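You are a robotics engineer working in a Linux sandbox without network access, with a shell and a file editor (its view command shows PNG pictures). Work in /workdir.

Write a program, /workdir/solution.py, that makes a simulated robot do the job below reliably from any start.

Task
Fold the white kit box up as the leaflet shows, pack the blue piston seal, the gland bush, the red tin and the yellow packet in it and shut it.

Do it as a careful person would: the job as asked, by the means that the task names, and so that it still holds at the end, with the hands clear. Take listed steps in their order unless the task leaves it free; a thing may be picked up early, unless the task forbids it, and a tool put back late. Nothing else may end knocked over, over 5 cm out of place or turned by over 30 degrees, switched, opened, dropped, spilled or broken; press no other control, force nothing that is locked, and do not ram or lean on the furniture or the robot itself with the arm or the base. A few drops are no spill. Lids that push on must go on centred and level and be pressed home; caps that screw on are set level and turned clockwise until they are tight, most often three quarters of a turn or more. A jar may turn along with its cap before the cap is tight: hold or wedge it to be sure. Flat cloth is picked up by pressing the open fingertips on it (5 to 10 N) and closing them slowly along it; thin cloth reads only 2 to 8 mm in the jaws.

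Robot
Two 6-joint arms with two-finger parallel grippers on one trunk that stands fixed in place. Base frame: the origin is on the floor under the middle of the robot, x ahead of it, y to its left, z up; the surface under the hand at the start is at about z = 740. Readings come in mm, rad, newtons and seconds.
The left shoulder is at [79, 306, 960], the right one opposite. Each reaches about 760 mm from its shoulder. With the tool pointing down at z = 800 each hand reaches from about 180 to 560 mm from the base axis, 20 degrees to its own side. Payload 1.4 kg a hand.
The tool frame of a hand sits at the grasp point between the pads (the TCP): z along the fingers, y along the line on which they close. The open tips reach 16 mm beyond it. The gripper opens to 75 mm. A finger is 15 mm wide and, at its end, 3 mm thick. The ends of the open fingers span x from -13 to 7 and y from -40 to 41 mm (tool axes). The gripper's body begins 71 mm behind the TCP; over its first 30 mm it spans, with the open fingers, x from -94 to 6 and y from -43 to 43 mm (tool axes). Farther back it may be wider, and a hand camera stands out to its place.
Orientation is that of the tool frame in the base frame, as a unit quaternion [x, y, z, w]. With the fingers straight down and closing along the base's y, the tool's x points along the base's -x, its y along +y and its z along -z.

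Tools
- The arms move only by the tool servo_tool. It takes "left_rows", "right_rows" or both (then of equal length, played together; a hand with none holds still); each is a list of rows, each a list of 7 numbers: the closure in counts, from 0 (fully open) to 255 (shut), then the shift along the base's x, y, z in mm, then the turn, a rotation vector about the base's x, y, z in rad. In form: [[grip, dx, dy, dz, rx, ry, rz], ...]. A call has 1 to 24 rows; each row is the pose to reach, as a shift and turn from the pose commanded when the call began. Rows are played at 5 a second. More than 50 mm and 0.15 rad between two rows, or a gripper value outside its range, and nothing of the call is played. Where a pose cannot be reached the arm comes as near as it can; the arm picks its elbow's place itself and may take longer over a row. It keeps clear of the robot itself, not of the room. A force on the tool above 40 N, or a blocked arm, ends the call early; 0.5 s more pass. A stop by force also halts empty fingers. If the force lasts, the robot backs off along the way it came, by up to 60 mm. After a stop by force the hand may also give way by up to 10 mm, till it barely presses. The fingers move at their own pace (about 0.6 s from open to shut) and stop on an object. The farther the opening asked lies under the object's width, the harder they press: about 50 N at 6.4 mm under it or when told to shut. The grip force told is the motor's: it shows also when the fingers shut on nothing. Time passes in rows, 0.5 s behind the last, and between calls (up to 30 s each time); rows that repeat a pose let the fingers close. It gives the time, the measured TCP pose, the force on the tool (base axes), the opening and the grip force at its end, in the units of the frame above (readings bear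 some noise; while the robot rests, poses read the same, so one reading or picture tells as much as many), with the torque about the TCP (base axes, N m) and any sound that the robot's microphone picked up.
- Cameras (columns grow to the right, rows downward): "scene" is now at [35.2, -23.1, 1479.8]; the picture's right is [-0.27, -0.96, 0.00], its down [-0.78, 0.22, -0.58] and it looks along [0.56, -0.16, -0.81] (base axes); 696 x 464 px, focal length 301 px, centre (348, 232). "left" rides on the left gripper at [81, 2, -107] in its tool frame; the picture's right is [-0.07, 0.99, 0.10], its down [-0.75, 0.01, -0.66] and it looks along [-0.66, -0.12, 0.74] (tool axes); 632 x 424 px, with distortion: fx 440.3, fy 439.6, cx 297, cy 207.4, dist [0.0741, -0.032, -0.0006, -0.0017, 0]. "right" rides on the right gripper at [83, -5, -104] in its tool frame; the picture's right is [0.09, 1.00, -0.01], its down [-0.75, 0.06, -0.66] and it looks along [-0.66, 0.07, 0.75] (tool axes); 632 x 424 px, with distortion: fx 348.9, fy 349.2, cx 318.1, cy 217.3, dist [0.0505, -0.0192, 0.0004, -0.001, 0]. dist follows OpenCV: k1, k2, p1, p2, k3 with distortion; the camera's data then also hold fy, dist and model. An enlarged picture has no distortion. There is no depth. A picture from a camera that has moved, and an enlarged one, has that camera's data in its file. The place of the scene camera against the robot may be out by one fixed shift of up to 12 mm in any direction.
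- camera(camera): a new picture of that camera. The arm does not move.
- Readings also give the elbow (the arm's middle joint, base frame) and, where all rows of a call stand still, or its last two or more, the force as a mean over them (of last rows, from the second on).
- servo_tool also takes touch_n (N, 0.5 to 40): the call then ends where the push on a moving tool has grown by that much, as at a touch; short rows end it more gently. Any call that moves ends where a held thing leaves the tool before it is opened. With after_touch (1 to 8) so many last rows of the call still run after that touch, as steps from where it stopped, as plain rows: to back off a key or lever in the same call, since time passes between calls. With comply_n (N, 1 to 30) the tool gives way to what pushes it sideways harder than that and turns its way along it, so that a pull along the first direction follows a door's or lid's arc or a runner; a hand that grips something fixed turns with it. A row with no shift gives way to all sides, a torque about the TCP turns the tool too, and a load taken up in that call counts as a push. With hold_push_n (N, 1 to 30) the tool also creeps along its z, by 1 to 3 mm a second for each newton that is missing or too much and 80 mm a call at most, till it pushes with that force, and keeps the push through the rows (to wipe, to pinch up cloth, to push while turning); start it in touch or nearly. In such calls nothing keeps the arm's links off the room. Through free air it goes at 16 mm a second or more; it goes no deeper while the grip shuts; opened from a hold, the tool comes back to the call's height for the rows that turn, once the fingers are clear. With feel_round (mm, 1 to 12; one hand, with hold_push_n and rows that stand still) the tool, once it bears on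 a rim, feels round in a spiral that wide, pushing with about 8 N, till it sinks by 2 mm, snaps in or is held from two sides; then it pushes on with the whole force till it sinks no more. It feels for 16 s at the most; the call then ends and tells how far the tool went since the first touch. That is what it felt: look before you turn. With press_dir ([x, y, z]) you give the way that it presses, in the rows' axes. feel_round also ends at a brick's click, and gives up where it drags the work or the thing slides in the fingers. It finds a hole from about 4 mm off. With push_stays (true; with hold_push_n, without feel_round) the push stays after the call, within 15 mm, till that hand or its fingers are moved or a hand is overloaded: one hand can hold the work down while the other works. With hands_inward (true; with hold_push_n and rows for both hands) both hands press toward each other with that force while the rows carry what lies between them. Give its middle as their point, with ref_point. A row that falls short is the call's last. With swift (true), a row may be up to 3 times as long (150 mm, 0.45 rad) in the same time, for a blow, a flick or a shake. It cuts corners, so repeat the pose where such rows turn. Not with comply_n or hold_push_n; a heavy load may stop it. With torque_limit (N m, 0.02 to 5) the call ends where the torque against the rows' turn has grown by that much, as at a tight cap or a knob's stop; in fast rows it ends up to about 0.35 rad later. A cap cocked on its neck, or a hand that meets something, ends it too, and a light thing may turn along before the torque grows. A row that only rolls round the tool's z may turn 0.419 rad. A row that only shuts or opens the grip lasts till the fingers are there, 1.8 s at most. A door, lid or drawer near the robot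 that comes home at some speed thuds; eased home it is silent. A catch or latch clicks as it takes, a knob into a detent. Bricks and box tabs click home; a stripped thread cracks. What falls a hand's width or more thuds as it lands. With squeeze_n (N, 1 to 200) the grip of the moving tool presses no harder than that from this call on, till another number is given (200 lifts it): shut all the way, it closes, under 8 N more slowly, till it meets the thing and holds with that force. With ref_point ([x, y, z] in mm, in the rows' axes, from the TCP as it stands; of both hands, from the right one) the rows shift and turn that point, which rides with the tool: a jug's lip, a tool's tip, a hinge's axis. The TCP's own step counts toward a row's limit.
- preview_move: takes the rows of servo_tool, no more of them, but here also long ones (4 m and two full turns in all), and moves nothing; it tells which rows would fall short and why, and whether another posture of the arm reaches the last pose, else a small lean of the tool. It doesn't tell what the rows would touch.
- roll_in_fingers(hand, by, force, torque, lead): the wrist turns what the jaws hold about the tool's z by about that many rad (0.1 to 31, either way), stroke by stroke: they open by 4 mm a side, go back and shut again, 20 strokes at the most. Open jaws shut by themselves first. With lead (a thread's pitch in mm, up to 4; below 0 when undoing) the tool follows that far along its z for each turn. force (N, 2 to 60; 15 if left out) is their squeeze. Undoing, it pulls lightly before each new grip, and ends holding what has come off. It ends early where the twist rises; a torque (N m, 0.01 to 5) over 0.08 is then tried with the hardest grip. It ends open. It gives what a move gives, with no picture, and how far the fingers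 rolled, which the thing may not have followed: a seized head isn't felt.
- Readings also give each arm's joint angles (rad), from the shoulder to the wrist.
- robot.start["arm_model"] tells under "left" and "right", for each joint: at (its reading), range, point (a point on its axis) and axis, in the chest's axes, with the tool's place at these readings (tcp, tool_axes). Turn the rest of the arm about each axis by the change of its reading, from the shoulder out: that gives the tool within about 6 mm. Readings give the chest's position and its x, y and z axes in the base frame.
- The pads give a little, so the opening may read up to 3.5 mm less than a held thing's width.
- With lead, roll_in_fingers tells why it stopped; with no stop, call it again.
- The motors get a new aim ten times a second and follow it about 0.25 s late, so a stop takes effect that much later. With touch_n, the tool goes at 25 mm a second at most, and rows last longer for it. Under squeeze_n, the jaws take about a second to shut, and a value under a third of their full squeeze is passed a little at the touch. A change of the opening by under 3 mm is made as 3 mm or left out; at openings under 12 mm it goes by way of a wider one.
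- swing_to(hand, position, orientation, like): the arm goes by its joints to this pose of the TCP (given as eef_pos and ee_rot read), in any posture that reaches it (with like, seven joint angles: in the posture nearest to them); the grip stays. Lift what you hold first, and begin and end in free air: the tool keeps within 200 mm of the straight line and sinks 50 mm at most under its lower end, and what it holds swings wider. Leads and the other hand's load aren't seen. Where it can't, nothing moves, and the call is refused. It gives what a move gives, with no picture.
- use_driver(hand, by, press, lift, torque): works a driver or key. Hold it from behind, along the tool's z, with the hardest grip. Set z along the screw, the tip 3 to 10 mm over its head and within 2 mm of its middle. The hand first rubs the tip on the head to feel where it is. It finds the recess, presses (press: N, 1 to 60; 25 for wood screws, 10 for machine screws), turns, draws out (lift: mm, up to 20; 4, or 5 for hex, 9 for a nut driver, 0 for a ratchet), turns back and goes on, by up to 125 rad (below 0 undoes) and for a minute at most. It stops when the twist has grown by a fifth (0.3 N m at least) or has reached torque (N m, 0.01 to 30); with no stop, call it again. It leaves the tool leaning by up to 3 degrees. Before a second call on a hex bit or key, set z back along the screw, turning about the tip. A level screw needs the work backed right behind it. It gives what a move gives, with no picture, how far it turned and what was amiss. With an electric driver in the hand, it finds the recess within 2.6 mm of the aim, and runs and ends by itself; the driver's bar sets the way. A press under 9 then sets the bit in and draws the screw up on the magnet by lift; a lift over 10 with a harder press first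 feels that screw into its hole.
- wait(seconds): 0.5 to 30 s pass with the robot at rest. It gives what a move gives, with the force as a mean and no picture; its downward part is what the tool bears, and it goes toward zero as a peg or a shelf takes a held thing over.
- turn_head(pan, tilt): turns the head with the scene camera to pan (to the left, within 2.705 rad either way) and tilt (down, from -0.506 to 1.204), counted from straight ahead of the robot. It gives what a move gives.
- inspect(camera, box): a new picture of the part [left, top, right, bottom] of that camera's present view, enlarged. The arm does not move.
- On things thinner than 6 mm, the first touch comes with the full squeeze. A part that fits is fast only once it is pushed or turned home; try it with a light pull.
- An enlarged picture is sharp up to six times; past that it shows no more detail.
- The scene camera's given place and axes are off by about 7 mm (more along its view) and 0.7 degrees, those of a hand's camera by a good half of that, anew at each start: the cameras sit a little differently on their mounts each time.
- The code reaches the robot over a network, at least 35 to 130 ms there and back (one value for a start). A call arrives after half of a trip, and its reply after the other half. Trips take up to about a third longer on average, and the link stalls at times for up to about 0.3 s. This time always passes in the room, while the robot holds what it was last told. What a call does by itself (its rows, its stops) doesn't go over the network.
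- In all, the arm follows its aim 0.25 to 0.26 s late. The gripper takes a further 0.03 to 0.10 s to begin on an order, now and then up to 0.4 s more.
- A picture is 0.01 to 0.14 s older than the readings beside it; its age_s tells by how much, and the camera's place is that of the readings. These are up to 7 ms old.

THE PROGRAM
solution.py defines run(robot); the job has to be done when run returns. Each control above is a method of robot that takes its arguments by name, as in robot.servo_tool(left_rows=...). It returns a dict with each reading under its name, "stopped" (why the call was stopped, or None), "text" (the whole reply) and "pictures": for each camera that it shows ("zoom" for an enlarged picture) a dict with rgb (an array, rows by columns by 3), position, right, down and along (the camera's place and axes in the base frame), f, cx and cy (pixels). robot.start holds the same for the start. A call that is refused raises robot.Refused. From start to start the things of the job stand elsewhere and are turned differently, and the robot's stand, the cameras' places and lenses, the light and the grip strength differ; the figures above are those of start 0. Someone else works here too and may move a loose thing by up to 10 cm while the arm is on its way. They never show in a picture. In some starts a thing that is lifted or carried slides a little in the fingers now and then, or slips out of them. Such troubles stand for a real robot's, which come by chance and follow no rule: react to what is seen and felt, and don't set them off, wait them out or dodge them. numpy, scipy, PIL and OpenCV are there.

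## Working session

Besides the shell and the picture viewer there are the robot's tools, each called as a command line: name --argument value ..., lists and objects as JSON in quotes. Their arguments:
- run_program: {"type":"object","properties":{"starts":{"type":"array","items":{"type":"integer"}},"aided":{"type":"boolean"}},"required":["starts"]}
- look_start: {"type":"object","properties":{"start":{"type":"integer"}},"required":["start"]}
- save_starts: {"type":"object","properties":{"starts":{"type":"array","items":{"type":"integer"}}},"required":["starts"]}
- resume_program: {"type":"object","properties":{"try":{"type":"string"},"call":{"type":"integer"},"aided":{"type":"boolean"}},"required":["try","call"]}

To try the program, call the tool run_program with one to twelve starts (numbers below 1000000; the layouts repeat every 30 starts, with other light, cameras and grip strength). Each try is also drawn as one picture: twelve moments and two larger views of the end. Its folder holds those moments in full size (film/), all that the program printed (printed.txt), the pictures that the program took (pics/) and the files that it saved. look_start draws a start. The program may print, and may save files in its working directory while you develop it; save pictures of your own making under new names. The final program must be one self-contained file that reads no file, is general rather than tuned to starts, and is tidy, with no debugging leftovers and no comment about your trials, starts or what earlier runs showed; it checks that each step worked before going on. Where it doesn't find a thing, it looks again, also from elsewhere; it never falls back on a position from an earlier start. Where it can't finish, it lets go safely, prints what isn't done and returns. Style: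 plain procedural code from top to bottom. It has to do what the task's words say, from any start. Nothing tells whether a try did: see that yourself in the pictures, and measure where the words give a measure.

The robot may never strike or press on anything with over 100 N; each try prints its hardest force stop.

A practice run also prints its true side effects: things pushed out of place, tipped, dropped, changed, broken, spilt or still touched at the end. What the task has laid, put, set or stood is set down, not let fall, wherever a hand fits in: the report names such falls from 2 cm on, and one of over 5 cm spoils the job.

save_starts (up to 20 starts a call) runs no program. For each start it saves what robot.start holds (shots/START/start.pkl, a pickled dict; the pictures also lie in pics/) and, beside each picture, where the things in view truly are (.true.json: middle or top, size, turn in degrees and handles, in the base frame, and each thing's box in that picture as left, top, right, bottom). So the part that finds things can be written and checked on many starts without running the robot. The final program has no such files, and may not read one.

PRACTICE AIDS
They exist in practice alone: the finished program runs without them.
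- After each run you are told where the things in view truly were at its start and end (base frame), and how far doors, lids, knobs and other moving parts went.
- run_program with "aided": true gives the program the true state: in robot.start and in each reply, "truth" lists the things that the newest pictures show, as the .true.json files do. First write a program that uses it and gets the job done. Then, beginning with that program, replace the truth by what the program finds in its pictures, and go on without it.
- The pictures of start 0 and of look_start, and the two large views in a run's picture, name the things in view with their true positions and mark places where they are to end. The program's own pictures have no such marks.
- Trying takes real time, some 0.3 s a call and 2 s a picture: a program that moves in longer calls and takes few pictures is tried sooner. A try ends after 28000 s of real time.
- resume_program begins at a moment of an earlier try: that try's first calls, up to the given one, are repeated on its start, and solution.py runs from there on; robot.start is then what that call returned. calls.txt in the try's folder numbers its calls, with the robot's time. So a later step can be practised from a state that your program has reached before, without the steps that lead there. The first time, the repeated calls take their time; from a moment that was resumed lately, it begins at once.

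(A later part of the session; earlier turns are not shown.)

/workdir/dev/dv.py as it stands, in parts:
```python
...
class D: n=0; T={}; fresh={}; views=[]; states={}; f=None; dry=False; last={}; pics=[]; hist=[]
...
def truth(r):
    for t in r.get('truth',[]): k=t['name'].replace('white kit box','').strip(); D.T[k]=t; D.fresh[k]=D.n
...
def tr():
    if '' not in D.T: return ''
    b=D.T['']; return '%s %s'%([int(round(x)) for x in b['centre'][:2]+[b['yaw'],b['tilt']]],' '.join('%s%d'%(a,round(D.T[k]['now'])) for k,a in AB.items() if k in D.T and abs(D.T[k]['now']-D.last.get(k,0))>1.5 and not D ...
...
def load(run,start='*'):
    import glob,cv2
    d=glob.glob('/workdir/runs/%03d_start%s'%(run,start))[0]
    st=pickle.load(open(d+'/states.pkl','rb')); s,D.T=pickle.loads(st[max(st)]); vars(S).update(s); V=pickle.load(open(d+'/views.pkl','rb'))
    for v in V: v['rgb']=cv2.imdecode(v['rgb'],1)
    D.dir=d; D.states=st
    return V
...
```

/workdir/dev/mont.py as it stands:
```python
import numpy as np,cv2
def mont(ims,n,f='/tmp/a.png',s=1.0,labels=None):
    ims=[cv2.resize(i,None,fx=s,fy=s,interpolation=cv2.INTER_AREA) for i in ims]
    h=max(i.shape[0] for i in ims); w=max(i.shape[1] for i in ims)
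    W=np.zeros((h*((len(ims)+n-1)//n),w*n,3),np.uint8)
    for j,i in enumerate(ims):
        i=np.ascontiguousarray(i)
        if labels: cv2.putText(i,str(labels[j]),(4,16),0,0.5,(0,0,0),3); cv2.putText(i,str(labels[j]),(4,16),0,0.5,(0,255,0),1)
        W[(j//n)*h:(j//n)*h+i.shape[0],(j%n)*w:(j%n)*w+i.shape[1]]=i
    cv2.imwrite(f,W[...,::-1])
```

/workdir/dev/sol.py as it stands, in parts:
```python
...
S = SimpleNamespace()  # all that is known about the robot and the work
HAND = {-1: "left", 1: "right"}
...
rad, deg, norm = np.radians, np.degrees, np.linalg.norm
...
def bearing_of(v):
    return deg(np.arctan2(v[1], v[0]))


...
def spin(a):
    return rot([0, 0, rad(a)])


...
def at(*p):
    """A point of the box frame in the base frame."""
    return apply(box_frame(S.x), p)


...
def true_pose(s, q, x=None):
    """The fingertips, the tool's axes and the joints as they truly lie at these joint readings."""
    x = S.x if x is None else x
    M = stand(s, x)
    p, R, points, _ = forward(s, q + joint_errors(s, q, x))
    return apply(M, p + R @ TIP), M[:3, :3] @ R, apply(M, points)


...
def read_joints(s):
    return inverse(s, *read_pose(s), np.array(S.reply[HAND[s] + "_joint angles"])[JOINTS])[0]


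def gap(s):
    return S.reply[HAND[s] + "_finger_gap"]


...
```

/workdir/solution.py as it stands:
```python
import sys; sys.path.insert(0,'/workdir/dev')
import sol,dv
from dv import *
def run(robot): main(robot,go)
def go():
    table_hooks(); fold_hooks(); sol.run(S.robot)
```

run_program --starts '[0,18,6,16,14,24]' --aided true

```text
start 0: the program ran to its end; ended at 294 s after 167 calls; force stops 0; side effects: none; picture: runs/065_start0/film.png
truly, at the start (base frame, mm): white kit box middle [483.0, -205.0, 741.0], turned 46.0 degrees; blue piston seal middle [273.0, -408.0, 748.0], turned 144.0 degrees; white kit box inside top [481.0, -204.0, 743.0], turned 46.0 degrees; gland bush middle [595.0, 189.0, 749.0], turned 157.0 degrees; red tin middle [376.0, 134.0, 749.0], turned -165.0 degrees; yellow packet middle [263.0, -309.0, 750.0], turned -35.0 degrees; white kit box left back ear middle [338.0, -216.0, 741.0], turned to 0.0 degrees (shut 90.0, open 0.0); white kit box left side middle [406.0, -283.0, 741.0], turned to 0.0 degrees (shut 90.0, open 0.0); white kit box left lid wing middle [277.0, -142.0, 741.0], turned to 0.0 degrees (shut 90.0, open 0.0); white kit box back wall middle [413.0, -137.0, 741.0], turned to -0.0 degrees (shut 90.0, open 0.0); white kit box lid middle [348.0, -73.0, 741.0], turned to 0.0 degrees (shut 90.0, open 0.0); white kit box left front ear middle [478.0, -352.0, 741.0], turned to -0.0 degrees (shut 90.0, open 0.0); white kit box lid flap middle [286.0, -13.0, 741.0], turned to 0.0 degrees (shut 90.0, open 0.0); white kit box front wall middle [552.0, -272.0, 741.0], turned to -0.0 degrees (shut 90.0, open 0.0); white kit box right back ear middle [490.0, -60.0, 741.0], turned to 0.0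 degrees (shut 90.0, open 0.0); white kit box wall top middle [570.0, -290.0, 741.0], turned to -0.0 degrees (shut 90.0, open 0.0)
truly, at the end (base frame, mm): white kit box middle [523.0, -42.0, 741.0], turned 47.0 degrees; blue piston seal middle [273.0, -408.0, 748.0], turned 144.0 degrees; white kit box inside top [521.0, -41.0, 743.0], turned 47.0 degrees; gland bush middle [385.0, 310.0, 749.0], turned 166.0 degrees; red tin middle [311.0, 247.0, 749.0], turned -148.0 degrees; yellow packet middle [263.0, -309.0, 750.0], turned -35.0 degrees
truly, parts that move: white kit box left back ear turns from 90 (shut) to 0 (open) degrees: 0 at the start, 0 to 0 on the way, 0 at the end; white kit box left side turns from 90 (shut) to 0 (open) degrees: 0 at the start, 0 to 0 on the way, 0 at the end; white kit box left lid wing turns from 90 (shut) to 0 (open) degrees: 0 at the start, 0 to 0 on the way, 0 at the end; white kit box back wall turns from 90 (shut) to 0 (open) degrees: -0 at the start, -0 to -0 on the way, 0 at the end; white kit box lid turns from 90 (shut) to 0 (open) degrees: 0 at the start, 0 to 0 on the way, -0 at the end; white kit box left front ear turns from 90 (shut) to 0 (open) degrees: -0 at the start, -0 to -0 on the way, 0 at the end; white kit box lid flap turns from 90 (shut) to 0 (open) degrees: 0 at the start, 0 to 0 on the way, 0 at the end; white kit box front wall turns from 90 (shut) to 0 (open) degrees: -0 at the start, -0 to -0 on the way, 0 at the end

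start 18: the program ran to its end; ended at 220 s after 135 calls; force stops 0; side effects: none; picture: runs/065_start18/film.png
truly, at the start (base frame, mm): white kit box middle [430.0, -151.0, 745.0], turned -111.0 degrees; blue piston seal middle [495.0, 230.0, 751.0], turned 166.0 degrees; white kit box inside top [432.0, -151.0, 746.0], turned -111.0 degrees; gland bush middle [384.0, -326.0, 752.0], turned -167.0 degrees; red tin middle [427.0, -393.0, 752.0], turned -58.0 degrees; yellow packet middle [304.0, 177.0, 752.0], turned 83.0 degrees; white kit box right front ear middle [298.0, -216.0, 745.0], turned to -0.0 degrees (shut 90.0, open 0.0); white kit box right side middle [391.0, -252.0, 745.0], turned to 0.0 degrees (shut 90.0, open 0.0); white kit box left front ear middle [377.0, -13.0, 745.0], turned to -0.0 degrees (shut 90.0, open 0.0); white kit box front wall middle [340.0, -115.0, 745.0], turned to -0.0 degrees (shut 90.0, open 0.0); white kit box wall top middle [316.0, -106.0, 745.0], turned to -0.0 degrees (shut 90.0, open 0.0); white kit box right back ear middle [480.0, -287.0, 745.0], turned to 0.0 degrees (shut 90.0, open 0.0); white kit box inner wall middle [292.0, -97.0, 745.0], turned to 0.0 degrees (shut 90.0, open 0.0); white kit box back wall middle [521.0, -186.0, 745.0], turned to -0.0 degrees (shut 90.0, open 0.0); white kit box left side middle [470.0, -49.0, 745.0], turned to 0.0 degrees (shut 90.0, open 0.0); white kit box right lid wing middle [573.0, -312.0, 745.0], turned to 0.0 degrees (shut 90.0, open 0.0)
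truly, at the end (base frame, mm): white kit box middle [424.0, -127.0, 745.0], turned -109.0 degrees; blue piston seal middle [495.0, 230.0, 751.0], turned 166.0 degrees; white kit box inside top [426.0, -128.0, 746.0], turned -109.0 degrees; gland bush middle [337.0, -342.0, 752.0], turned -171.0 degrees; red tin middle [427.0, -393.0, 752.0], turned -58.0 degrees; yellow packet middle [304.0, 177.0, 752.0], turned 83.0 degrees; white kit box right front ear middle [294.0, -198.0, 745.0], turned to 0.0 degrees (shut 90.0, open 0.0); white kit box right side middle [388.0, -231.0, 745.0], turned to 0.0 degrees (shut 90.0, open 0.0); white kit box right back ear middle [479.0, -262.0, 745.0], turned to 0.0 degrees (shut 90.0, open 0.0)
truly, parts that move: white kit box right front ear turns from 90 (shut) to 0 (open) degrees: -0 at the start, -0 to -0 on the way, 0 at the end; white kit box right side turns from 90 (shut) to 0 (open) degrees: 0 at the start, 0 to 0 on the way, 0 at the end; white kit box left front ear turns from 90 (shut) to 0 (open) degrees: -0 at the start, -0 to -0 on the way, 0 at the end; white kit box front wall turns from 90 (shut) to 0 (open) degrees: -0 at the start, -0 to -0 on the way, 0 at the end; white kit box wall top turns from 90 (shut) to 0 (open) degrees: -0 at the start, -0 to -0 on the way, -0 at the end; white kit box right back ear turns from 90 (shut) to 0 (open) degrees: 0 at the start, 0 to 0 on the way, 0 at the end; white kit box inner wall turns from 90 (shut) to 0 (open) degrees: 0 at the start, 0 to 0 on the way, -0 at the end; white kit box back wall turns from 90 (shut) to 0 (open) degrees: -0 at the start, -0 to -0 on the way, 0 at the end

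start 6: the program ran to its end; ended at 272 s after 155 calls; force stops 0; side effects: none; picture: runs/065_start6/film.png
truly, at the start (base frame, mm): white kit box middle [310.0, 225.0, 746.0], turned -68.0 degrees; blue piston seal middle [187.0, 499.0, 752.0], turned 3.0 degrees; white kit box inside top [312.0, 225.0, 747.0], turned -68.0 degrees; gland bush middle [292.0, 428.0, 753.0], turned -78.0 degrees; red tin middle [342.0, -155.0, 753.0], turned 55.0 degrees; yellow packet middle [426.0, -30.0, 753.0], turned 45.0 degrees; white kit box right front ear middle [258.0, 87.0, 746.0], turned to -0.0 degrees (shut 90.0, open 0.0); white kit box right side middle [350.0, 123.0, 746.0], turned to 0.0 degrees (shut 90.0, open 0.0); white kit box left side middle [270.0, 326.0, 746.0], turned to 0.0 degrees (shut 90.0, open 0.0); white kit box left front ear middle [178.0, 290.0, 746.0], turned to -0.0 degrees (shut 90.0, open 0.0); white kit box wall top middle [196.0, 180.0, 746.0], turned to -0.0 degrees (shut 90.0, open 0.0); white kit box front wall middle [220.0, 189.0, 746.0], turned to -0.0 degrees (shut 90.0, open 0.0); white kit box inner wall middle [172.0, 170.0, 746.0], turned to 0.0 degrees (shut 90.0, open 0.0); white kit box left back ear middle [359.0, 361.0, 746.0], turned to 0.0 degrees (shut 90.0, open 0.0); white kit box right back ear middle [439.0, 159.0, 746.0], turned to 0.0 degrees (shut 90.0, open 0.0); white kit box back wall middle [400.0, 260.0, 746.0], turned to -0.0 degrees (shut 90.0, open 0.0)
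truly, at the end (base frame, mm): white kit box middle [439.0, -8.0, 746.0], turned -82.0 degrees; blue piston seal middle [187.0, 499.0, 752.0], turned 3.0 degrees; white kit box inside top [440.0, -8.0, 747.0], turned -82.0 degrees; gland bush middle [292.0, 428.0, 753.0], turned -78.0 degrees; red tin middle [368.0, -227.0, 753.0], turned 42.0 degrees; yellow packet middle [422.0, -302.0, 753.0], turned 14.0 degrees; leaflet middle [375.0, 656.0, 877.0], turned -55.0 degrees
truly, parts that move: white kit box right front ear turns from 90 (shut) to 0 (open) degrees: -0 at the start, -0 to -0 on the way, 0 at the end; white kit box right side turns from 90 (shut) to 0 (open) degrees: 0 at the start, 0 to 0 on the way, 0 at the end; white kit box left side turns from 90 (shut) to 0 (open) degrees: 0 at the start, 0 to 0 on the way, 0 at the end; white kit box left front ear turns from 90 (shut) to 0 (open) degrees: -0 at the start, -0 to -0 on the way, 0 at the end; white kit box wall top turns from 90 (shut) to 0 (open) degrees: -0 at the start, -0 to -0 on the way, -0 at the end; white kit box front wall turns from 90 (shut) to 0 (open) degrees: -0 at the start, -0 to -0 on the way, 0 at the end; white kit box inner wall turns from 90 (shut) to 0 (open) degrees: 0 at the start, 0 to 0 on the way, -0 at the end; white kit box left back ear turns from 90 (shut) to 0 (open) degrees: 0 at the start, 0 to 0 on the way, 0 at the end

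start 16: the program ran to its end; ended at 491 s after 280 calls; force stops 1, the hardest at 55 N; side effects: none; picture: runs/065_start16/film.png
truly, at the start (base frame, mm): white kit box middle [361.0, 7.0, 735.0], turned -92.0 degrees; blue piston seal middle [283.0, 229.0, 742.0], turned 62.0 degrees; white kit box inside top [363.0, 7.0, 737.0], turned -92.0 degrees; gland bush middle [517.0, 226.0, 742.0], turned -103.0 degrees; red tin middle [344.0, -291.0, 743.0], turned -123.0 degrees; yellow packet middle [295.0, -184.0, 743.0], turned -99.0 degrees; white kit box left front ear middle [266.0, 120.0, 735.0], turned to -0.0 degrees (shut 90.0, open 0.0); white kit box right side middle [357.0, -102.0, 735.0], turned to 0.0 degrees (shut 90.0, open 0.0); white kit box left side middle [365.0, 116.0, 735.0], turned to 0.0 degrees (shut 90.0, open 0.0); white kit box right front ear middle [257.0, -98.0, 735.0], turned to -0.0 degrees (shut 90.0, open 0.0); white kit box front wall middle [264.0, 11.0, 735.0], turned to -0.0 degrees (shut 90.0, open 0.0); white kit box wall top middle [238.0, 12.0, 735.0], turned to -0.0 degrees (shut 90.0, open 0.0); white kit box right back ear middle [453.0, -106.0, 735.0], turned to 0.0 degrees (shut 90.0, open 0.0); white kit box inner wall middle [213.0, 13.0, 735.0], turned to 0.0 degrees (shut 90.0, open 0.0); white kit box left back ear middle [461.0, 112.0, 735.0], turned to 0.0 degrees (shut 90.0, open 0.0); white kit box back wall middle [458.0, 3.0, 735.0], turned to -0.0 degrees (shut 90.0, open 0.0)
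truly, at the end (base frame, mm): white kit box middle [353.0, 86.0, 776.0], turned -132.0 degrees; blue piston seal middle [283.0, 229.0, 742.0], turned 62.0 degrees; white kit box inside top [354.0, 84.0, 776.0], turned -132.0 degrees; gland bush middle [517.0, 226.0, 742.0], turned -103.0 degrees; red tin middle [344.0, -291.0, 743.0], turned -123.0 degrees; yellow packet middle [418.0, -239.0, 743.0], turned -170.0 degrees; white kit box front wall middle [316.0, 119.0, 835.0], turned to 89.4 degrees (shut 90.0, open 0.0); white kit box inner wall middle [321.0, 115.0, 832.0], turned to 93.3 degrees (shut 90.0, open 0.0); white kit box wall top middle [327.0, 109.0, 852.0], turned to 85.7 degrees (shut 90.0, open 0.0)
truly, parts that move: white kit box left front ear turns from 90 (shut) to 0 (open) degrees: -0 at the start, -78.3 to 172 on the way, 89.6 at the end; white kit box right side turns from 90 (shut) to 0 (open) degrees: 0 at the start, 0 to 160.9 on the way, 89.6 at the end; white kit box left side turns from 90 (shut) to 0 (open) degrees: 0 at the start, 0 to 160.9 on the way, 90.2 at the end; white kit box right front ear turns from 90 (shut) to 0 (open) degrees: -0 at the start, -78.4 to 172 on the way, 89.6 at the end; white kit box front wall turns from 90 (shut) to 0 (open) degrees: -0 at the start, -0.1 to 90.6 on the way, 89.4 at the end; white kit box wall top turns from 90 (shut) to 0 (open) degrees: -0 at the start, -0 to 97.5 on the way, 85.7 at the end; white kit box right back ear turns from 90 (shut) to 0 (open) degrees: 0 at the start, -78.4 to 172 on the way, 89.2 at the end; white kit box inner wall turns from 90 (shut) to 0 (open) degrees: 0 at the start, -4.4 to 110.2 on the way, 93.3 at the end

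start 14: the program ran to its end; ended at 291 s after 172 calls; force stops 0; side effects: none; picture: runs/065_start14/film.png
truly, at the start (base frame, mm): white kit box middle [331.0, 111.0, 741.0], turned -123.0 degrees; blue piston seal middle [339.0, -203.0, 749.0], turned 74.0 degrees; white kit box inside top [332.0, 110.0, 743.0], turned -123.0 degrees; gland bush middle [321.0, 300.0, 749.0], turned 29.0 degrees; red tin middle [272.0, -127.0, 749.0], turned 7.0 degrees; yellow packet middle [195.0, 356.0, 750.0], turned -120.0 degrees; white kit box right side middle [271.0, 19.0, 741.0], turned to 0.0 degrees (shut 90.0, open 0.0); white kit box right back ear middle [352.0, -33.0, 741.0], turned to 0.0 degrees (shut 90.0, open 0.0); white kit box right front ear middle [188.0, 73.0, 741.0], turned to -0.0 degrees (shut 90.0, open 0.0); white kit box back wall middle [412.0, 58.0, 742.0], turned to 0.0 degrees (shut 90.0, open 0.0); white kit box right lid wing middle [437.0, -76.0, 741.0], turned to 0.0 degrees (shut 90.0, open 0.0); white kit box front wall middle [249.0, 164.0, 741.0], turned to 0.0 degrees (shut 90.0, open 0.0); white kit box left front ear middle [306.0, 256.0, 741.0], turned to -0.0 degrees (shut 90.0, open 0.0); white kit box wall top middle [228.0, 178.0, 741.0], turned to 0.0 degrees (shut 90.0, open 0.0); white kit box lid middle [489.0, 9.0, 741.0], turned to -0.0 degrees (shut 90.0, open 0.0); white kit box inner wall middle [206.0, 191.0, 741.0], turned to 0.0 degrees (shut 90.0, open 0.0)
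truly, at the end (base frame, mm): white kit box middle [430.0, -3.0, 742.0], turned -106.0 degrees; blue piston seal middle [346.0, -290.0, 749.0], turned 58.0 degrees; white kit box inside top [432.0, -3.0, 743.0], turned -106.0 degrees; gland bush middle [321.0, 300.0, 749.0], turned 29.0 degrees; red tin middle [311.0, -372.0, 749.0], turned -109.0 degrees; yellow packet middle [195.0, 356.0, 750.0], turned -120.0 degrees; leaflet middle [595.0, 466.0, 873.0], turned -88.0 degrees
truly, parts that move: white kit box right side turns from 90 (shut) to 0 (open) degrees: 0 at the start, 0 to 0 on the way, 0 at the end; white kit box right back ear turns from 90 (shut) to 0 (open) degrees: 0 at the start, 0 to 0 on the way, 0 at the end; white kit box right front ear turns from 90 (shut) to 0 (open) degrees: -0 at the start, -0 to -0 on the way, 0 at the end; white kit box back wall turns from 90 (shut) to 0 (open) degrees: 0 at the start, 0 to 0 on the way, -0 at the end; white kit box right lid wing turns from 90 (shut) to 0 (open) degrees: 0 at the start, 0 to 0 on the way, 0 at the end; white kit box front wall turns from 90 (shut) to 0 (open) degrees: 0 at the start, 0 to 0 on the way, 0 at the end; white kit box left front ear turns from 90 (shut) to 0 (open) degrees: -0 at the start, -0 to -0 on the way, 0 at the end; white kit box wall top turns from 90 (shut) to 0 (open) degrees: 0 at the start, 0 to 0 on the way, -0 at the end

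start 24: the program ran to its end; ended at 126 s after 81 calls; force stops 0; side effects: none; picture: runs/065_start24/film.png
truly, at the start (base frame, mm): white kit box middle [436.0, 140.0, 737.0], turned -72.0 degrees; blue piston seal middle [426.0, 407.0, 745.0], turned -107.0 degrees; white kit box inside top [438.0, 141.0, 739.0], turned -72.0 degrees; gland bush middle [540.0, -82.0, 745.0], turned 10.0 degrees; red tin middle [683.0, -3.0, 745.0], turned 155.0 degrees; yellow packet middle [521.0, 332.0, 745.0], turned 76.0 degrees; white kit box left front ear middle [309.0, 214.0, 737.0], turned to -0.0 degrees (shut 90.0, open 0.0); white kit box left side middle [403.0, 244.0, 737.0], turned to 0.0 degrees (shut 90.0, open 0.0); white kit box front wall middle [344.0, 111.0, 737.0], turned to -0.0 degrees (shut 90.0, open 0.0); white kit box wall top middle [319.0, 103.0, 737.0], turned to -0.0 degrees (shut 90.0, open 0.0); white kit box inner wall middle [295.0, 95.0, 737.0], turned to 0.0 degrees (shut 90.0, open 0.0); white kit box left back ear middle [495.0, 273.0, 737.0], turned to 0.0 degrees (shut 90.0, open 0.0); white kit box back wall middle [529.0, 170.0, 737.0], turned to -0.0 degrees (shut 90.0, open 0.0); white kit box right front ear middle [375.0, 6.0, 737.0], turned to -0.0 degrees (shut 90.0, open 0.0); white kit box right side middle [469.0, 36.0, 737.0], turned to 0.0 degrees (shut 90.0, open 0.0); white kit box left lid wing middle [589.0, 292.0, 737.0], turned to 0.0 degrees (shut 90.0, open 0.0)
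truly, at the end (base frame, mm): 
truly, parts that move: white kit box left front ear turns from 90 (shut) to 0 (open) degrees: -0 at the start, -0 to -0 on the way, -0 at the end; white kit box left side turns from 90 (shut) to 0 (open) degrees: 0 at the start, 0 to 0 on the way, 0 at the end; white kit box front wall turns from 90 (shut) to 0 (open) degrees: -0 at the start, -0 to -0 on the way, -0 at the end; white kit box wall top turns from 90 (shut) to 0 (open) degrees: -0 at the start, -0 to -0 on the way, -0 at the end; white kit box inner wall turns from 90 (shut) to 0 (open) degrees: 0 at the start, 0 to 0 on the way, 0 at the end; white kit box left back ear turns from 90 (shut) to 0 (open) degrees: 0 at the start, 0 to 0 on the way, 0 at the end; white kit box back wall turns from 90 (shut) to 0 (open) degrees: -0 at the start, -0 to -0 on the way, -0 at the end; white kit box right front ear turns from 90 (shut) to 0 (open) degrees: -0 at the start, -0 to -0 on the way, -0 at the end
```

```bash
cd /workdir && for n in 0 18 6 14; do echo == $n; grep -v " drag " runs/065_start$n/log.txt | cut -c1-170 | head -14; done; for n in 24 16; do echo == $n; cut -c1-200 runs/065_start$n/log.txt; done
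```

```text
== 0
4 blank 0.96 [ 480.2 -205.6   45. ]
5 place [420. -90. -96.] [('y', [-1.0, 2.0], 2.5), ('b', [-2.0, 3.0], 2.1), ('r', [5.0, 0.0], 1.9), ('g', [-4.0, -3.0], 1.1)]
20 close g [ 6.4 -1.3] [174.81, 26.85, 0.89, 0.84, 40.74, 0.79, 1.45]
25 pick t32 [483, -205, 46, 0]  | l e[-2  1 -1] F[0 0 0] g49
33 put [ 396.   308.  -178.6] [385. 310. 166.]
36 close r [ 1.2 -8.1] [90.0, 8.28, 1.21, 0.08, 51.25, 0.8, 1.51]
42 pick t57 [483, -205, 46, 0]  | l e[-2  5 -4] F[0 0 2] g48
49 put [328.  244.  168.2] [ 311.  247. -148.]
59 blank 0.95 [515.6 -99.   46.4]
66 blank 0.96 [519.7 -63.4  47.1]
74 blank 0.96 [520.5 -59.4  47. ]
82 blank 0.98 [521.2 -56.7  46.9]
90 blank 0.97 [521.3 -54.5  46.9]
98 blank 0.97 [521.6 -52.3  46.8]
== 18
4 blank 0.95 [ 416.7 -159.4 -111.6]
5 place [ 420. -130. -102.] [('y', [-8.0, -10.0], 2.2), ('b', [-9.0, -11.0], 1.2), ('r', [-11.0, -10.0], 1.0), ('g', [-17.0, -5.0], 1.1)]
20 close g [15.5  1. ] [169.38, 22.03, 0.68, 0.88, 38.32, 0.81, 1.72]
25 pick t32 [430, -151, -111, 0]  | r e[ 2 -5 -3] F[0 0 2] g39
32 put [ 340. -344.  171.] [ 337. -342. -171.]
39 blank 0.94 [ 426.8 -132.5 -109.3]
46 blank 0.96 [ 425.7 -130.9 -109.1]
53 blank 0.97 [ 425.2 -130.  -109.1]
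60 blank 0.97 [ 425.1 -129.5 -109.1]
67 blank 0.96 [ 424.9 -129.1 -109. ]
74 blank 0.97 [ 424.7 -128.9 -109. ]
81 blank 0.96 [ 424.7 -128.8 -109. ]
88 blank 0.94 [ 424.7 -128.5 -109. ]
95 blank 0.95 [ 424.6 -128.4 -109. ]
== 6
4 blank 0.95 [301.7 234.7 -67.8]
5 place [430.   0. -90.] [('y', [-3.0, 15.0], 0.5), ('b', [-4.0, 12.0], 2.7), ('r', [-1.0, 13.0], 1.1), ('g', [-14.0, 6.0], 1.9)]
12 unsteady 1 0.93
14 blank 0.95 [301.6 230.7 -67.9]
23 close r [ 5.6 -8.1] [90.0, 4.73, 1.48, 0.12, 46.25, 0.8, 1.53]
28 pick t36 [310, 225, -68, 0]  | r e[ 0 -4 -2] F[0 0 0] g44
35 put [ 372.  -224.  -166.3] [ 368. -227.   42.]
38 close y [ 5.9 -9.7] [45.0, 41.2, 0.88, 0.25, 41.54, 0.98, 2.27]
44 pick t57 [310, 225, -68, 0]  | r e[ 1 -6 -5] F[0 0 1] g38
50 put [ 424.  -304.  -165.6] [ 422. -302.   14.]
58 blank 0.96 [401.6  69.3 -74.8]
66 blank 0.96 [433.1   9.3 -79.9]
73 blank 0.97 [431.4   3.1 -80.9]
80 blank 0.97 [430.8   2.3 -81. ]
== 14
4 blank 0.93 [ 342.6  126.9 -121.5]
19 place [430.   0. -90.] [('y', [3.0, -36.0], 1.9), ('b', [22.0, 18.0], 0.9), ('r', [20.0, 15.0], 0.9), ('g', [6.0, 11.0], 1.4)]
36 close b [-21.6 -12.2] [135.0, -154.19, 0.46, 0.31, 49.5, 0.81, 1.51]
41 pick t56 [331, 111, -123, 0]  | r e[ 3 -2 -2] F[0 0 1] g48
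49 put [ 352.  -280.  -176.1] [ 346. -290.   58.]
55 close r [-21.5  -4.6] [90.0, 8.39, 1.0, 0.1, 48.75, 0.8, 0.97]
60 pick t80 [331, 111, -123, 0]  | r e[ 4 -1 -2] F[0 0 1] g46
68 put [ 316.  -368.   135.1] [ 311. -372. -109.]
76 blank 0.97 [ 420.    16.9 -106.6]
83 blank 0.96 [ 426.2   11.8 -105.8]
90 blank 0.96 [ 427.6   10.8 -105.7]
97 blank 0.96 [ 427.6   10.6 -105.7]
104 blank 0.97 [ 427.6   10.7 -105.7]
111 blank 0.95 [ 427.7   10.7 -105.7]
== 24
4 blank 0.97 [449.9 139.3 -71.7]
5 place [452.  30. -90.] [('y', [13.0, 1.0], 1.6), ('b', [13.0, -0.0], 1.6), ('r', [20.0, 4.0], 1.5), ('g', [15.0, 3.0], 1.4)]
20 close g [-12.5  -4.7] [29.05, 30.14, 0.98, 0.81, 38.85, 0.79, 1.82]
24 pick t31 [436, 140, -72, 0]  | r e[ 0 -6 -3] F[0 1 0] g39
31 put [ 412.  -260.  -173.5] [ 411. -260.   -8.]
36 close r [-3.1 -5. ] [45.0, 10.08, 1.46, 0.08, 45.08, 0.8, 2.04]
PRINT advance_blank: the red tin is not where it was seen
49 blank 0.96 [436.2 141.6 -71.7]
PRINT Gave up because the red tin cannot be found. Not done: fold the box, pack the yellow packet, pack the blue piston seal, pack the gland bush, pack the red tin, shut the box.
81 end real120 t126 [436, 140, -72, 0] 
== 16
4 blank 0.92 [344.3   4.2 -92.9]
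5 place [430. -20. -93.] [('y', [-17.0, -1.0], 1.0), ('b', [-12.0, -2.0], 1.6), ('r', [-17.0, -3.0], 1.2), ('g', [-20.0, -6.0], 2.0)]
20 close y [ 4.2 -1.1] [79.99, 41.95, 0.52, 0.17, 44.6, 0.96, 1.76]
24 pick t30 [361, 7, -92, 0]  | r e[ 1 -1  0] F[ 0  0 -1] g42
32 put [ 408.  -244.  -170.9] [ 418. -239. -170.]
38 drag [430. -20. -93.]
40 blank 0.95 [420.  -12.1 -94.1]
45 drag [430. -20. -93.]
47 blank 0.93 [426.8 -19.  -93.6]
47 make_room t69 [-12.2  -5.   -0.6   8.7]
67 calibrate t90 [-9.3 -5.2 -0.6  0.7]
69 look t95 0.95 [-9.6 -5.3 -0.6]
74 look t104 0.96 [-9.6 -5.4 -0.7] L4/4
79 look t112 0.95 [-9.5 -5.6 -0.7] L11/12
84 look t121 0.87 [-9.6 -5.9 -0.8] L50/50
102 look t141 0.92 [-9.8 -5.  -0.9] L90/90 LF-39/-38 LB-38/-38
105 look t150 0.87 [-9.7 -5.7 -0.8]
110 look t160 0.88 [-9.5 -5.8 -0.8] R2/3
115 look t168 0.91 [-9.5 -5.5 -0.7] R5/7
120 look t177 0.92 [-9.6 -5.6 -0.7] R44/44
137 look t197 0.70 [-9.6 -5.3 -0.6] R89/89 RF-39/-38 RB-39/-38
139 look t203 0.86 [-9.5 -5.4 -0.6]
150 look t229 0.78 [-8.8 -5.4 -0.4] R90/90 RF93/90 RB89/89
153 look t238 0.75 [-8.9 -5.6 -0.4]
164 look t264 0.67 [-8.8 -5.5 -0.4] L91/90 LF95/90 LB88/89
166 look t270 0.72 [-9.  -5.2 -0.4]
172 look t282 0.57 [-8.5 -5.8 -0.3] T18/18
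186 look t306 0.72 [-9.  -5.6 -0.5] F21/? T28/?
189 look t314 0.72 [-9.2 -5.6 -0.6] T28/19
196 look t330 0.51 [-9.1 -5.9 -0.6] F41/42 T28/19 I0/9
STOP 209 stopped in row 2 (left hand): the held thing left the tool; the commanded pose is now the measured one
211 roll_front t352 [439, -14, -93, 0] L90 R90 LF90 RF90 LB89 RB89 F90 T70 I110 | l e[-2 -1 -3] F[ 0  0 -3] g9
NOTE 214 heard: click, click
221 look t369 0.59 [-8.4 -5.9 -0.4] F89/89 T101/87 I90/92
224 tip_box t378 [351, -1, -89, 14] T87 I94 | l e[-6 -6 -4] F[ 0  1 -3] g9
230 raise_lid t394 [355, 0, -89, 0] B85 Lid9 RW5 | r e[ 4 -1 -9] F[ 0 -2  2] g20
239 twist_wings t421 [349, -8, -86, 0] B34 Lid0 LW57 RW60 | r e[  5  -4 -12] F[ 0 -1  3] g25
242 look t421 0.74 [-8.8 -4.5 -0.3] B34/34 LW57/57 RW62/60
244 look t427 0.80 [-8.9 -3.7 -0.5]
NOTE 247 the left forearm leant on something, up to 4 N
NOTE 248 right hand out of reach, approached as far as the arm can: row 17 (row 17: joint 4 at its end (1 is at the shoulder); short by 3.0 mm and 0.035 rad)
PRINT twist_flap: a hand fell short of its aim
STOP 249 stopped in row 3 (left hand): the force on the tool passed its limit at 55 N (the readings are from after the 
PRINT while letting go: stopped in row 3 (left hand): the force on the tool passed its limit at 55 N (the readings are from after the stop); the commanded pose is now the measured one
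253 look t444 0.65 [-8.2 -3.7 -0.7] B49/? Fl104/100
PRINT Gave up because the box is not to be seen. Not done: fold the box, pack the yellow packet, pack the blue piston seal, pack the gland bush, pack the red tin, shut the box.
280 end real738 t491 [353, 86, -132, 33] Fl63
```

```bash
cd /workdir && cat > dev/hh.py <<'E'
"""hh.py run start a b : readings of calls a..b in box frame (or base with -b)"""
import sys,pickle; sys.path.insert(0,'/workdir/dev')
import dv,sol,numpy as np
from sol import *
a=sys.argv[1:]; dv.load(int(a[0]),a[1]); lo,hi=int(a[2]),int(a[3])
ks=[k for k in dv.D.states if k<=lo]
if ks: vars(S).update(pickle.loads(dv.D.states[max(ks)])[0])
for n,st,r in pickle.load(open(dv.D.dir+'/hist.pkl','rb')):
    dv.truth(r); t=dv.tr()
    if lo<=n<=hi:
        S.reply=r; o=[]
        for s in HAND:
            if '-'+HAND[-s][0] in a: continue
            tip,R,_=true_pose(s,read_joints(s)); F=np.array(r[HAND[s]+'_wrist_force'])
            if '-b' in a: tip=tip-S.x[3]*Z
            else: tip=(tip-at(0,0,0))@spin(S.x[2]); F=F@spin(S.x[2])
            o.append('%s%s F%s g%.0f'%(HAND[s][0],tip.round().astype(int),F.round().astype(int),gap(s))+(' h%.0f ty%.1f'%(bearing_of(-R[:,0]),deg(R[2,1])) if '-b' in a else '')+(' q%s'%deg(read_joints(s)).round().astype(int) if '-q' in a else ''))
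        print(n,[x for x in st if x not in('go','move','attempt')][-1:][0] if st else '',*o,t)
E
python3 dev/hh.py 65 0 50 72 -b -r; python3 dev/hh.py 65 6 51 72 -b -l;  python3 dev/hh.py 65 14 69 82 -b; grep drag runs/065_start0/log.txt | head -3
```

```text
50 stand_back r[ 332 -332  121] F[-2  1  0] g75 h0 ty-0.5 [483, -205, 46, 0] 
51 travel r[ 332 -332  121] F[-2  0  0] g75 h0 ty-0.5 [483, -205, 46, 0] 
52 drag r[ 332 -332  121] F[-1  0  0] g75 h0 ty-0.5 [483, -205, 46, 0] 
53 travel r[ 452 -176   64] F[-4 -2  0] g70 h26 ty0.1 [483, -205, 46, 0] 
54 drag r[479 -49   4] F[-2 -4  7] g70 h26 ty0.8 [510, -121, 47, 0] 
55 drag r[490 -17   7] F[4 2 1] g70 h26 ty0.4 [518, -97, 47, 0] 
56 stand_back r[487 -20  90] F[ 0  0 -2] g70 h26 ty0.0 [518, -97, 47, 0] 
57 travel r[ 331 -329  119] F[2 0 0] g70 h0 ty-0.0 [518, -97, 47, 0] 
60 drag r[ 331 -329  119] F[3 0 1] g70 h0 ty0.1 [518, -97, 47, 0] 
61 travel r[488 -71  64] F[-5 -3  2] g70 h30 ty0.3 [518, -97, 47, 0] 
62 drag r[486 -19   6] F[0 0 0] g70 h30 ty0.2 [521, -61, 48, 0] 
63 stand_back r[486 -20  90] F[-2  0 -2] g70 h30 ty0.0 [521, -61, 48, 0] 
64 travel r[ 330 -329  120] F[3 0 0] g70 h0 ty-0.0 [521, -61, 48, 0] 
67 drag r[ 328 -330  120] F[2 0 0] g70 h0 ty-0.1 [521, -61, 48, 0] 
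68 travel r[492 -34  64] F[-5 -2  0] g70 h57 ty-0.2 [521, -61, 48, 0] 
69 drag r[464 -50   7] F[ 0 -3  8] g70 h10 ty-3.6 [521, -60, 48, 0] 
70 drag r[467 -34   9] F[-2 -1  1] g70 h9 ty-1.5 [522, -57, 47, 0] 
71 stand_back r[473 -28  89] F[ 0 -1 -1] g70 h9 ty-0.4 [522, -57, 47, 0] 
72 travel r[ 331 -330  120] F[3 1 0] g70 h0 ty-0.0 [522, -57, 47, 0] 
51 drag l[332 331 118] F[-2  0 -1] g75 h0 ty0.1 [310, 225, -68, 0] 
52 travel l[337 245  64] F[2 0 0] g70 h-16 ty0.2 [310, 225, -68, 0] 
53 drag l[419  95   3] F[-3  3  6] g70 h-29 ty-0.7 [371, 128, -71, 0] 
54 drag l[471  -2   6] F[-3  2  1] g70 h-39 ty-0.4 [411, 62, -75, 0] 
55 stand_back l[469  -2  90] F[-2  2 -1] g70 h-39 ty-0.5 [411, 62, -75, 0] 
56 travel l[328 331 120] F[2 0 0] g70 h-0 ty0.2 [411, 62, -75, 0] 
59 drag l[327 332 120] F[2 0 0] g70 h0 ty0.2 [411, 62, -75, 0] 
60 travel l[440  80  63] F[-3  2  0] g70 h-25 ty-0.0 [411, 62, -75, 0] 
61 drag l[470  -4   5] F[-2  1  7] g70 h-41 ty-0.6 [442, 1, -80, 0] 
62 drag l[471  -2   6] F[-3  2  2] g70 h-41 ty-0.4 [442, 1, -80, 0] 
63 stand_back l[469  -1  90] F[-1  1 -2] g70 h-41 ty-0.4 [442, 1, -80, 0] 
64 travel l[329 331 120] F[2 0 0] g70 h-1 ty0.2 [442, 1, -80, 0] 
67 drag l[329 332 120] F[3 0 0] g70 h-0 ty0.0 [442, 1, -80, 0] 
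68 travel l[472  16  65] F[-4  3  0] g70 h-30 ty-0.1 [442, 1, -80, 0] 
69 drag l[469   2   6] F[-2  3  3] g70 h-40 ty-0.4 [440, -5, -81, 0] 
70 stand_back l[470   1  90] F[ 0  1 -2] g70 h-40 ty-0.1 [440, -5, -81, 0] 
71 travel l[329 331 119] F[2 0 0] g70 h-0 ty0.0 [440, -5, -81, 0] 
69 drag l[331 332 119] F[-3  0  0] g75 h-0 ty0.4 r[ 321 -368   76] F[ 0  0 -1] g60 h-45 ty0.1 [331, 111, -123, 0] 
70 travel l[359 105  63] F[0 0 1] g70 h-51 ty-0.1 r[ 321 -368   76] F[ 1  0 -2] g60 h-45 ty0.1 [331, 111, -123, 0] 
71 drag l[450  18   4] F[-6  6  8] g70 h-27 ty-0.5 r[ 321 -368   76] F[ 0 -1 -2] g60 h-45 ty0.1 [407, 25, -111, 0] 
72 drag l[473  -2   6] F[-2  3  1] g70 h-19 ty-0.4 r[ 321 -368   76] F[ 0  0 -2] g60 h-45 ty0.1 [424, 6, -108, 0] 
73 stand_back l[469   3  88] F[-1  0  0] g70 h-19 ty-0.2 r[ 321 -368   76] F[ 0  0 -2] g60 h-45 ty0.1 [424, 6, -108, 0] 
74 travel l[328 328 118] F[ 0  0 -1] g70 h-0 ty-0.1 r[ 321 -368   76] F[ 1  0 -2] g60 h-45 ty0.0 [424, 6, -108, 0] 
77 drag l[327 330 118] F[ 2 -1  0] g70 h-0 ty-0.1 r[ 321 -368   76] F[ 0  0 -1] g60 h-45 ty0.1 [424, 6, -108, 0] 
78 travel l[459   6  64] F[ 0 -1  1] g70 h-45 ty0.0 r[ 321 -368   76] F[ 0  1 -1] g60 h-45 ty0.1 [424, 6, -108, 0] 
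79 drag l[465   3   5] F[-3  3  2] g70 h-28 ty0.1 r[ 321 -368   76] F[ 0  0 -1] g60 h-45 ty0.1 [430, 1, -107, 0] 
80 stand_back l[471   0  88] F[ 3 -2 -1] g70 h-28 ty0.1 r[ 321 -368   76] F[1 0 0] g60 h-45 ty0.1 [430, 1, -107, 0] 
81 travel l[330 333 120] F[3 0 1] g70 h-0 ty0.2 r[ 321 -368   76] F[ 0  1 -1] g60 h-45 ty0.1 [430, 1, -107, 0] 
57 drag [514.6 -50.3  45.2]
64 drag [515.5 -49.3  46.4]
72 drag [471.3 -68.   -0.6]
```

```bash
cd /workdir && python3 dev/hh.py 65 24 35 47 -b -r; python3 dev/hh.py 65 24 35 47 -b -l | head -8; python3 dev/hh.py 65 16 243 250 -q;  python3 dev/hh.py 63 5 183 189 -q; python3 - <<'E'
import sys; sys.path.insert(0,'dev')
import dv,sol
from mont import mont
V=dv.load(65,24); print([(v['n'],v['side'],v['T']['red tin']['centre']) for v in V if 35<v['n']<55])
mont([v['rgb'] for v in V if 35<v['n']<52 and v['n'] not in(48,49)],2,s=.9)
E
```

```text
35 travel r[ 328 -330  120] F[0 0 1] g53 h0 ty-0.1 [436, 140, -72, 0] 
37 travel r[ 328 -330  120] F[0 1 1] g53 h0 ty-0.1 [436, 140, -72, 0] 
38 draw_near r[ 328 -330  120] F[0 0 0] g53 h0 ty-0.1 [436, 140, -72, 0] 
39 draw_near r[ 328 -330  120] F[ 0  1 -1] g53 h0 ty-0.1 [436, 140, -72, 0] 
40 look_closely r[ 328 -330  120] F[0 0 0] g53 h0 ty-0.1 [436, 140, -72, 0] 
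41 travel r[ 328 -330  120] F[1 0 0] g53 h0 ty-0.1 [436, 140, -72, 0] 
43 let_go r[ 328 -330  120] F[ 0  0 -1] g53 h0 ty-0.1 [436, 140, -72, 0] 
44 make_room r[ 328 -330  120] F[-1  1  1] g53 h0 ty-0.1 [436, 140, -72, 0] 
45 let_go r[ 328 -330  120] F[1 1 0] g66 h0 ty-0.1 [436, 140, -72, 0] 
46 make_room r[ 328 -329  120] F[2 0 0] g66 h0 ty-0.1 [436, 140, -72, 0] 
47 clear_view r[ 220 -520  220] F[-1  2  0] g66 h-30 ty-0.2 [436, 140, -72, 0] 
35 travel l[429 125 123] F[-1  2  0] g75 h-24 ty-0.5 [436, 140, -72, 0] 
37 travel l[669  10  51] F[-4  1  0] g0 h52 ty-42.7 [436, 140, -72, 0] 
38 draw_near l[597  44  52] F[ 1 -1  0] g0 h52 ty-42.6 [436, 140, -72, 0] 
39 draw_near l[597  44  61] F[ 0  0 -1] g0 h52 ty-42.6 [436, 140, -72, 0] 
40 look_closely l[597  45  63] F[ 1  0 -2] g0 h52 ty-42.6 [436, 140, -72, 0] 
41 travel l[431 125 103] F[-1  1  0] g75 h-26 ty-0.3 [436, 140, -72, 0] 
43 let_go l[431 125 103] F[-2  1 -1] g75 h-26 ty-0.3 [436, 140, -72, 0] 
44 make_room l[431 124 104] F[-1  1  0] g75 h-26 ty-0.3 [436, 140, -72, 0] 
243 hold l[-38 -20   3] F[-1 -1 25] g0 q[ 40  33 123   1  74 -22] r[128 103 120] F[-1  2 -1] g25 q[ 15  20 114  11  69   2] [349, -8, -86, 0] 
245 twist_flap l[-38 -20   3] F[-1 -1 26] g0 q[ 40  33 123   1  74 -22] r[ 49 236 102] F[ 0  3 -1] g60 q[11 63 63 11 31 10] [349, -8, -86, 0] 
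246 twist_flap l[-38 -20   3] F[-1 -2 25] g0 q[ 40  33 123   1  74 -22] r[ 44  58 194] F[ 1  1 -2] g25 q[ 26  20  93  46  53 -60] [349, -8, -86, 0] B85 Lid8
247 twist_flap l[-38 -20   3] F[-2 -1 26] g0 q[ 40  33 123   1  74 -22] r[ 44  72 193] F[ 2 -2  0] g2 q[ 25  22  91  45  54 -61] [348, -8, -86, 0] 
248 twist_flap l[-38 -20   3] F[-2 -2 26] g0 q[ 40  33 123   1  74 -22] r[ 45 178 147] F[ 4 -1  2] g2 q[ 29  46 134 -88  75 -85] [349, -8, -86, 0] Lid5 Fl122
249 let_go l[-32 -19   6] F[-1  2 10] g4 q[ 40  33 122   1  73 -21] r[ 46 178 148] F[1 0 1] g2 q[ 29  46 134 -88  75 -85] [349, -8, -86, 0] 
250 let_go l[-32 -19   7] F[-1  0  7] g4 q[ 40  33 122   1  73 -21] r[ 43 183 150] F[1 0 1] g16 q[ 29  46 133 -87  74 -85] [349, -8, -86, 0] Lid3 Fl101
183 hold l[-41 -23   1] F[-1 -1 26] g0 q[ 44  28 130  -4  77 -12] r[127 101 124] F[-2  2  0] g25 q[ 15  18 113  16  70   3] [327, -10, -82, 0] 
185 twist_flap l[-41 -23   0] F[-2 -2 26] g0 q[ 44  28 130  -4  77 -12] r[ 50 245  90] F[ 1  6 -1] g60 q[11 73 42 34 27  5] [327, -10, -82, 0] 
186 twist_flap l[-41 -23   0] F[-1 -1 25] g0 q[ 44  28 130  -4  77 -12] r[ 45  60 196] F[1 2 0] g24 q[ 25  22  88  56  50 -66] [327, -10, -82, 0] B85 Lid8
187 twist_flap l[-41 -23   0] F[-1 -2 26] g0 q[ 44  28 130  -4  77 -12] r[ 46  73 196] F[ 0 -2  0] g2 q[ 24  24  86  56  50 -68] [327, -10, -82, 0] 
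188 twist_flap l[-41 -23   0] F[-1 -1 26] g0 q[ 44  28 130  -4  77 -12] r[ 46 177 138] F[ 1 -1  2] g2 q[ 27  48 133 -85  67 -87] [327, -10, -82, 0] Lid4 Fl126
189 twist_flap l[-41 -23   0] F[-2 -1 27] g0 q[ 44  28 130  -4  77 -12] r[ 42 152 192] F[-1  2  0] g25 q[ 25  17 109   9  59 -72] [327, -10, -82, 0] B36 Fl63
[(36, -1, [683.0, -3.0, 745.0]), (42, -1, [683.0, -3.0, 745.0]), (48, 0, [683.0, -3.0, 745.0]), (49, 0, [683.0, -3.0, 745.0]), (50, 0, [683.0, -3.0, 745.0]), (52, 0, [683.0, -3.0, 745.0])]
```

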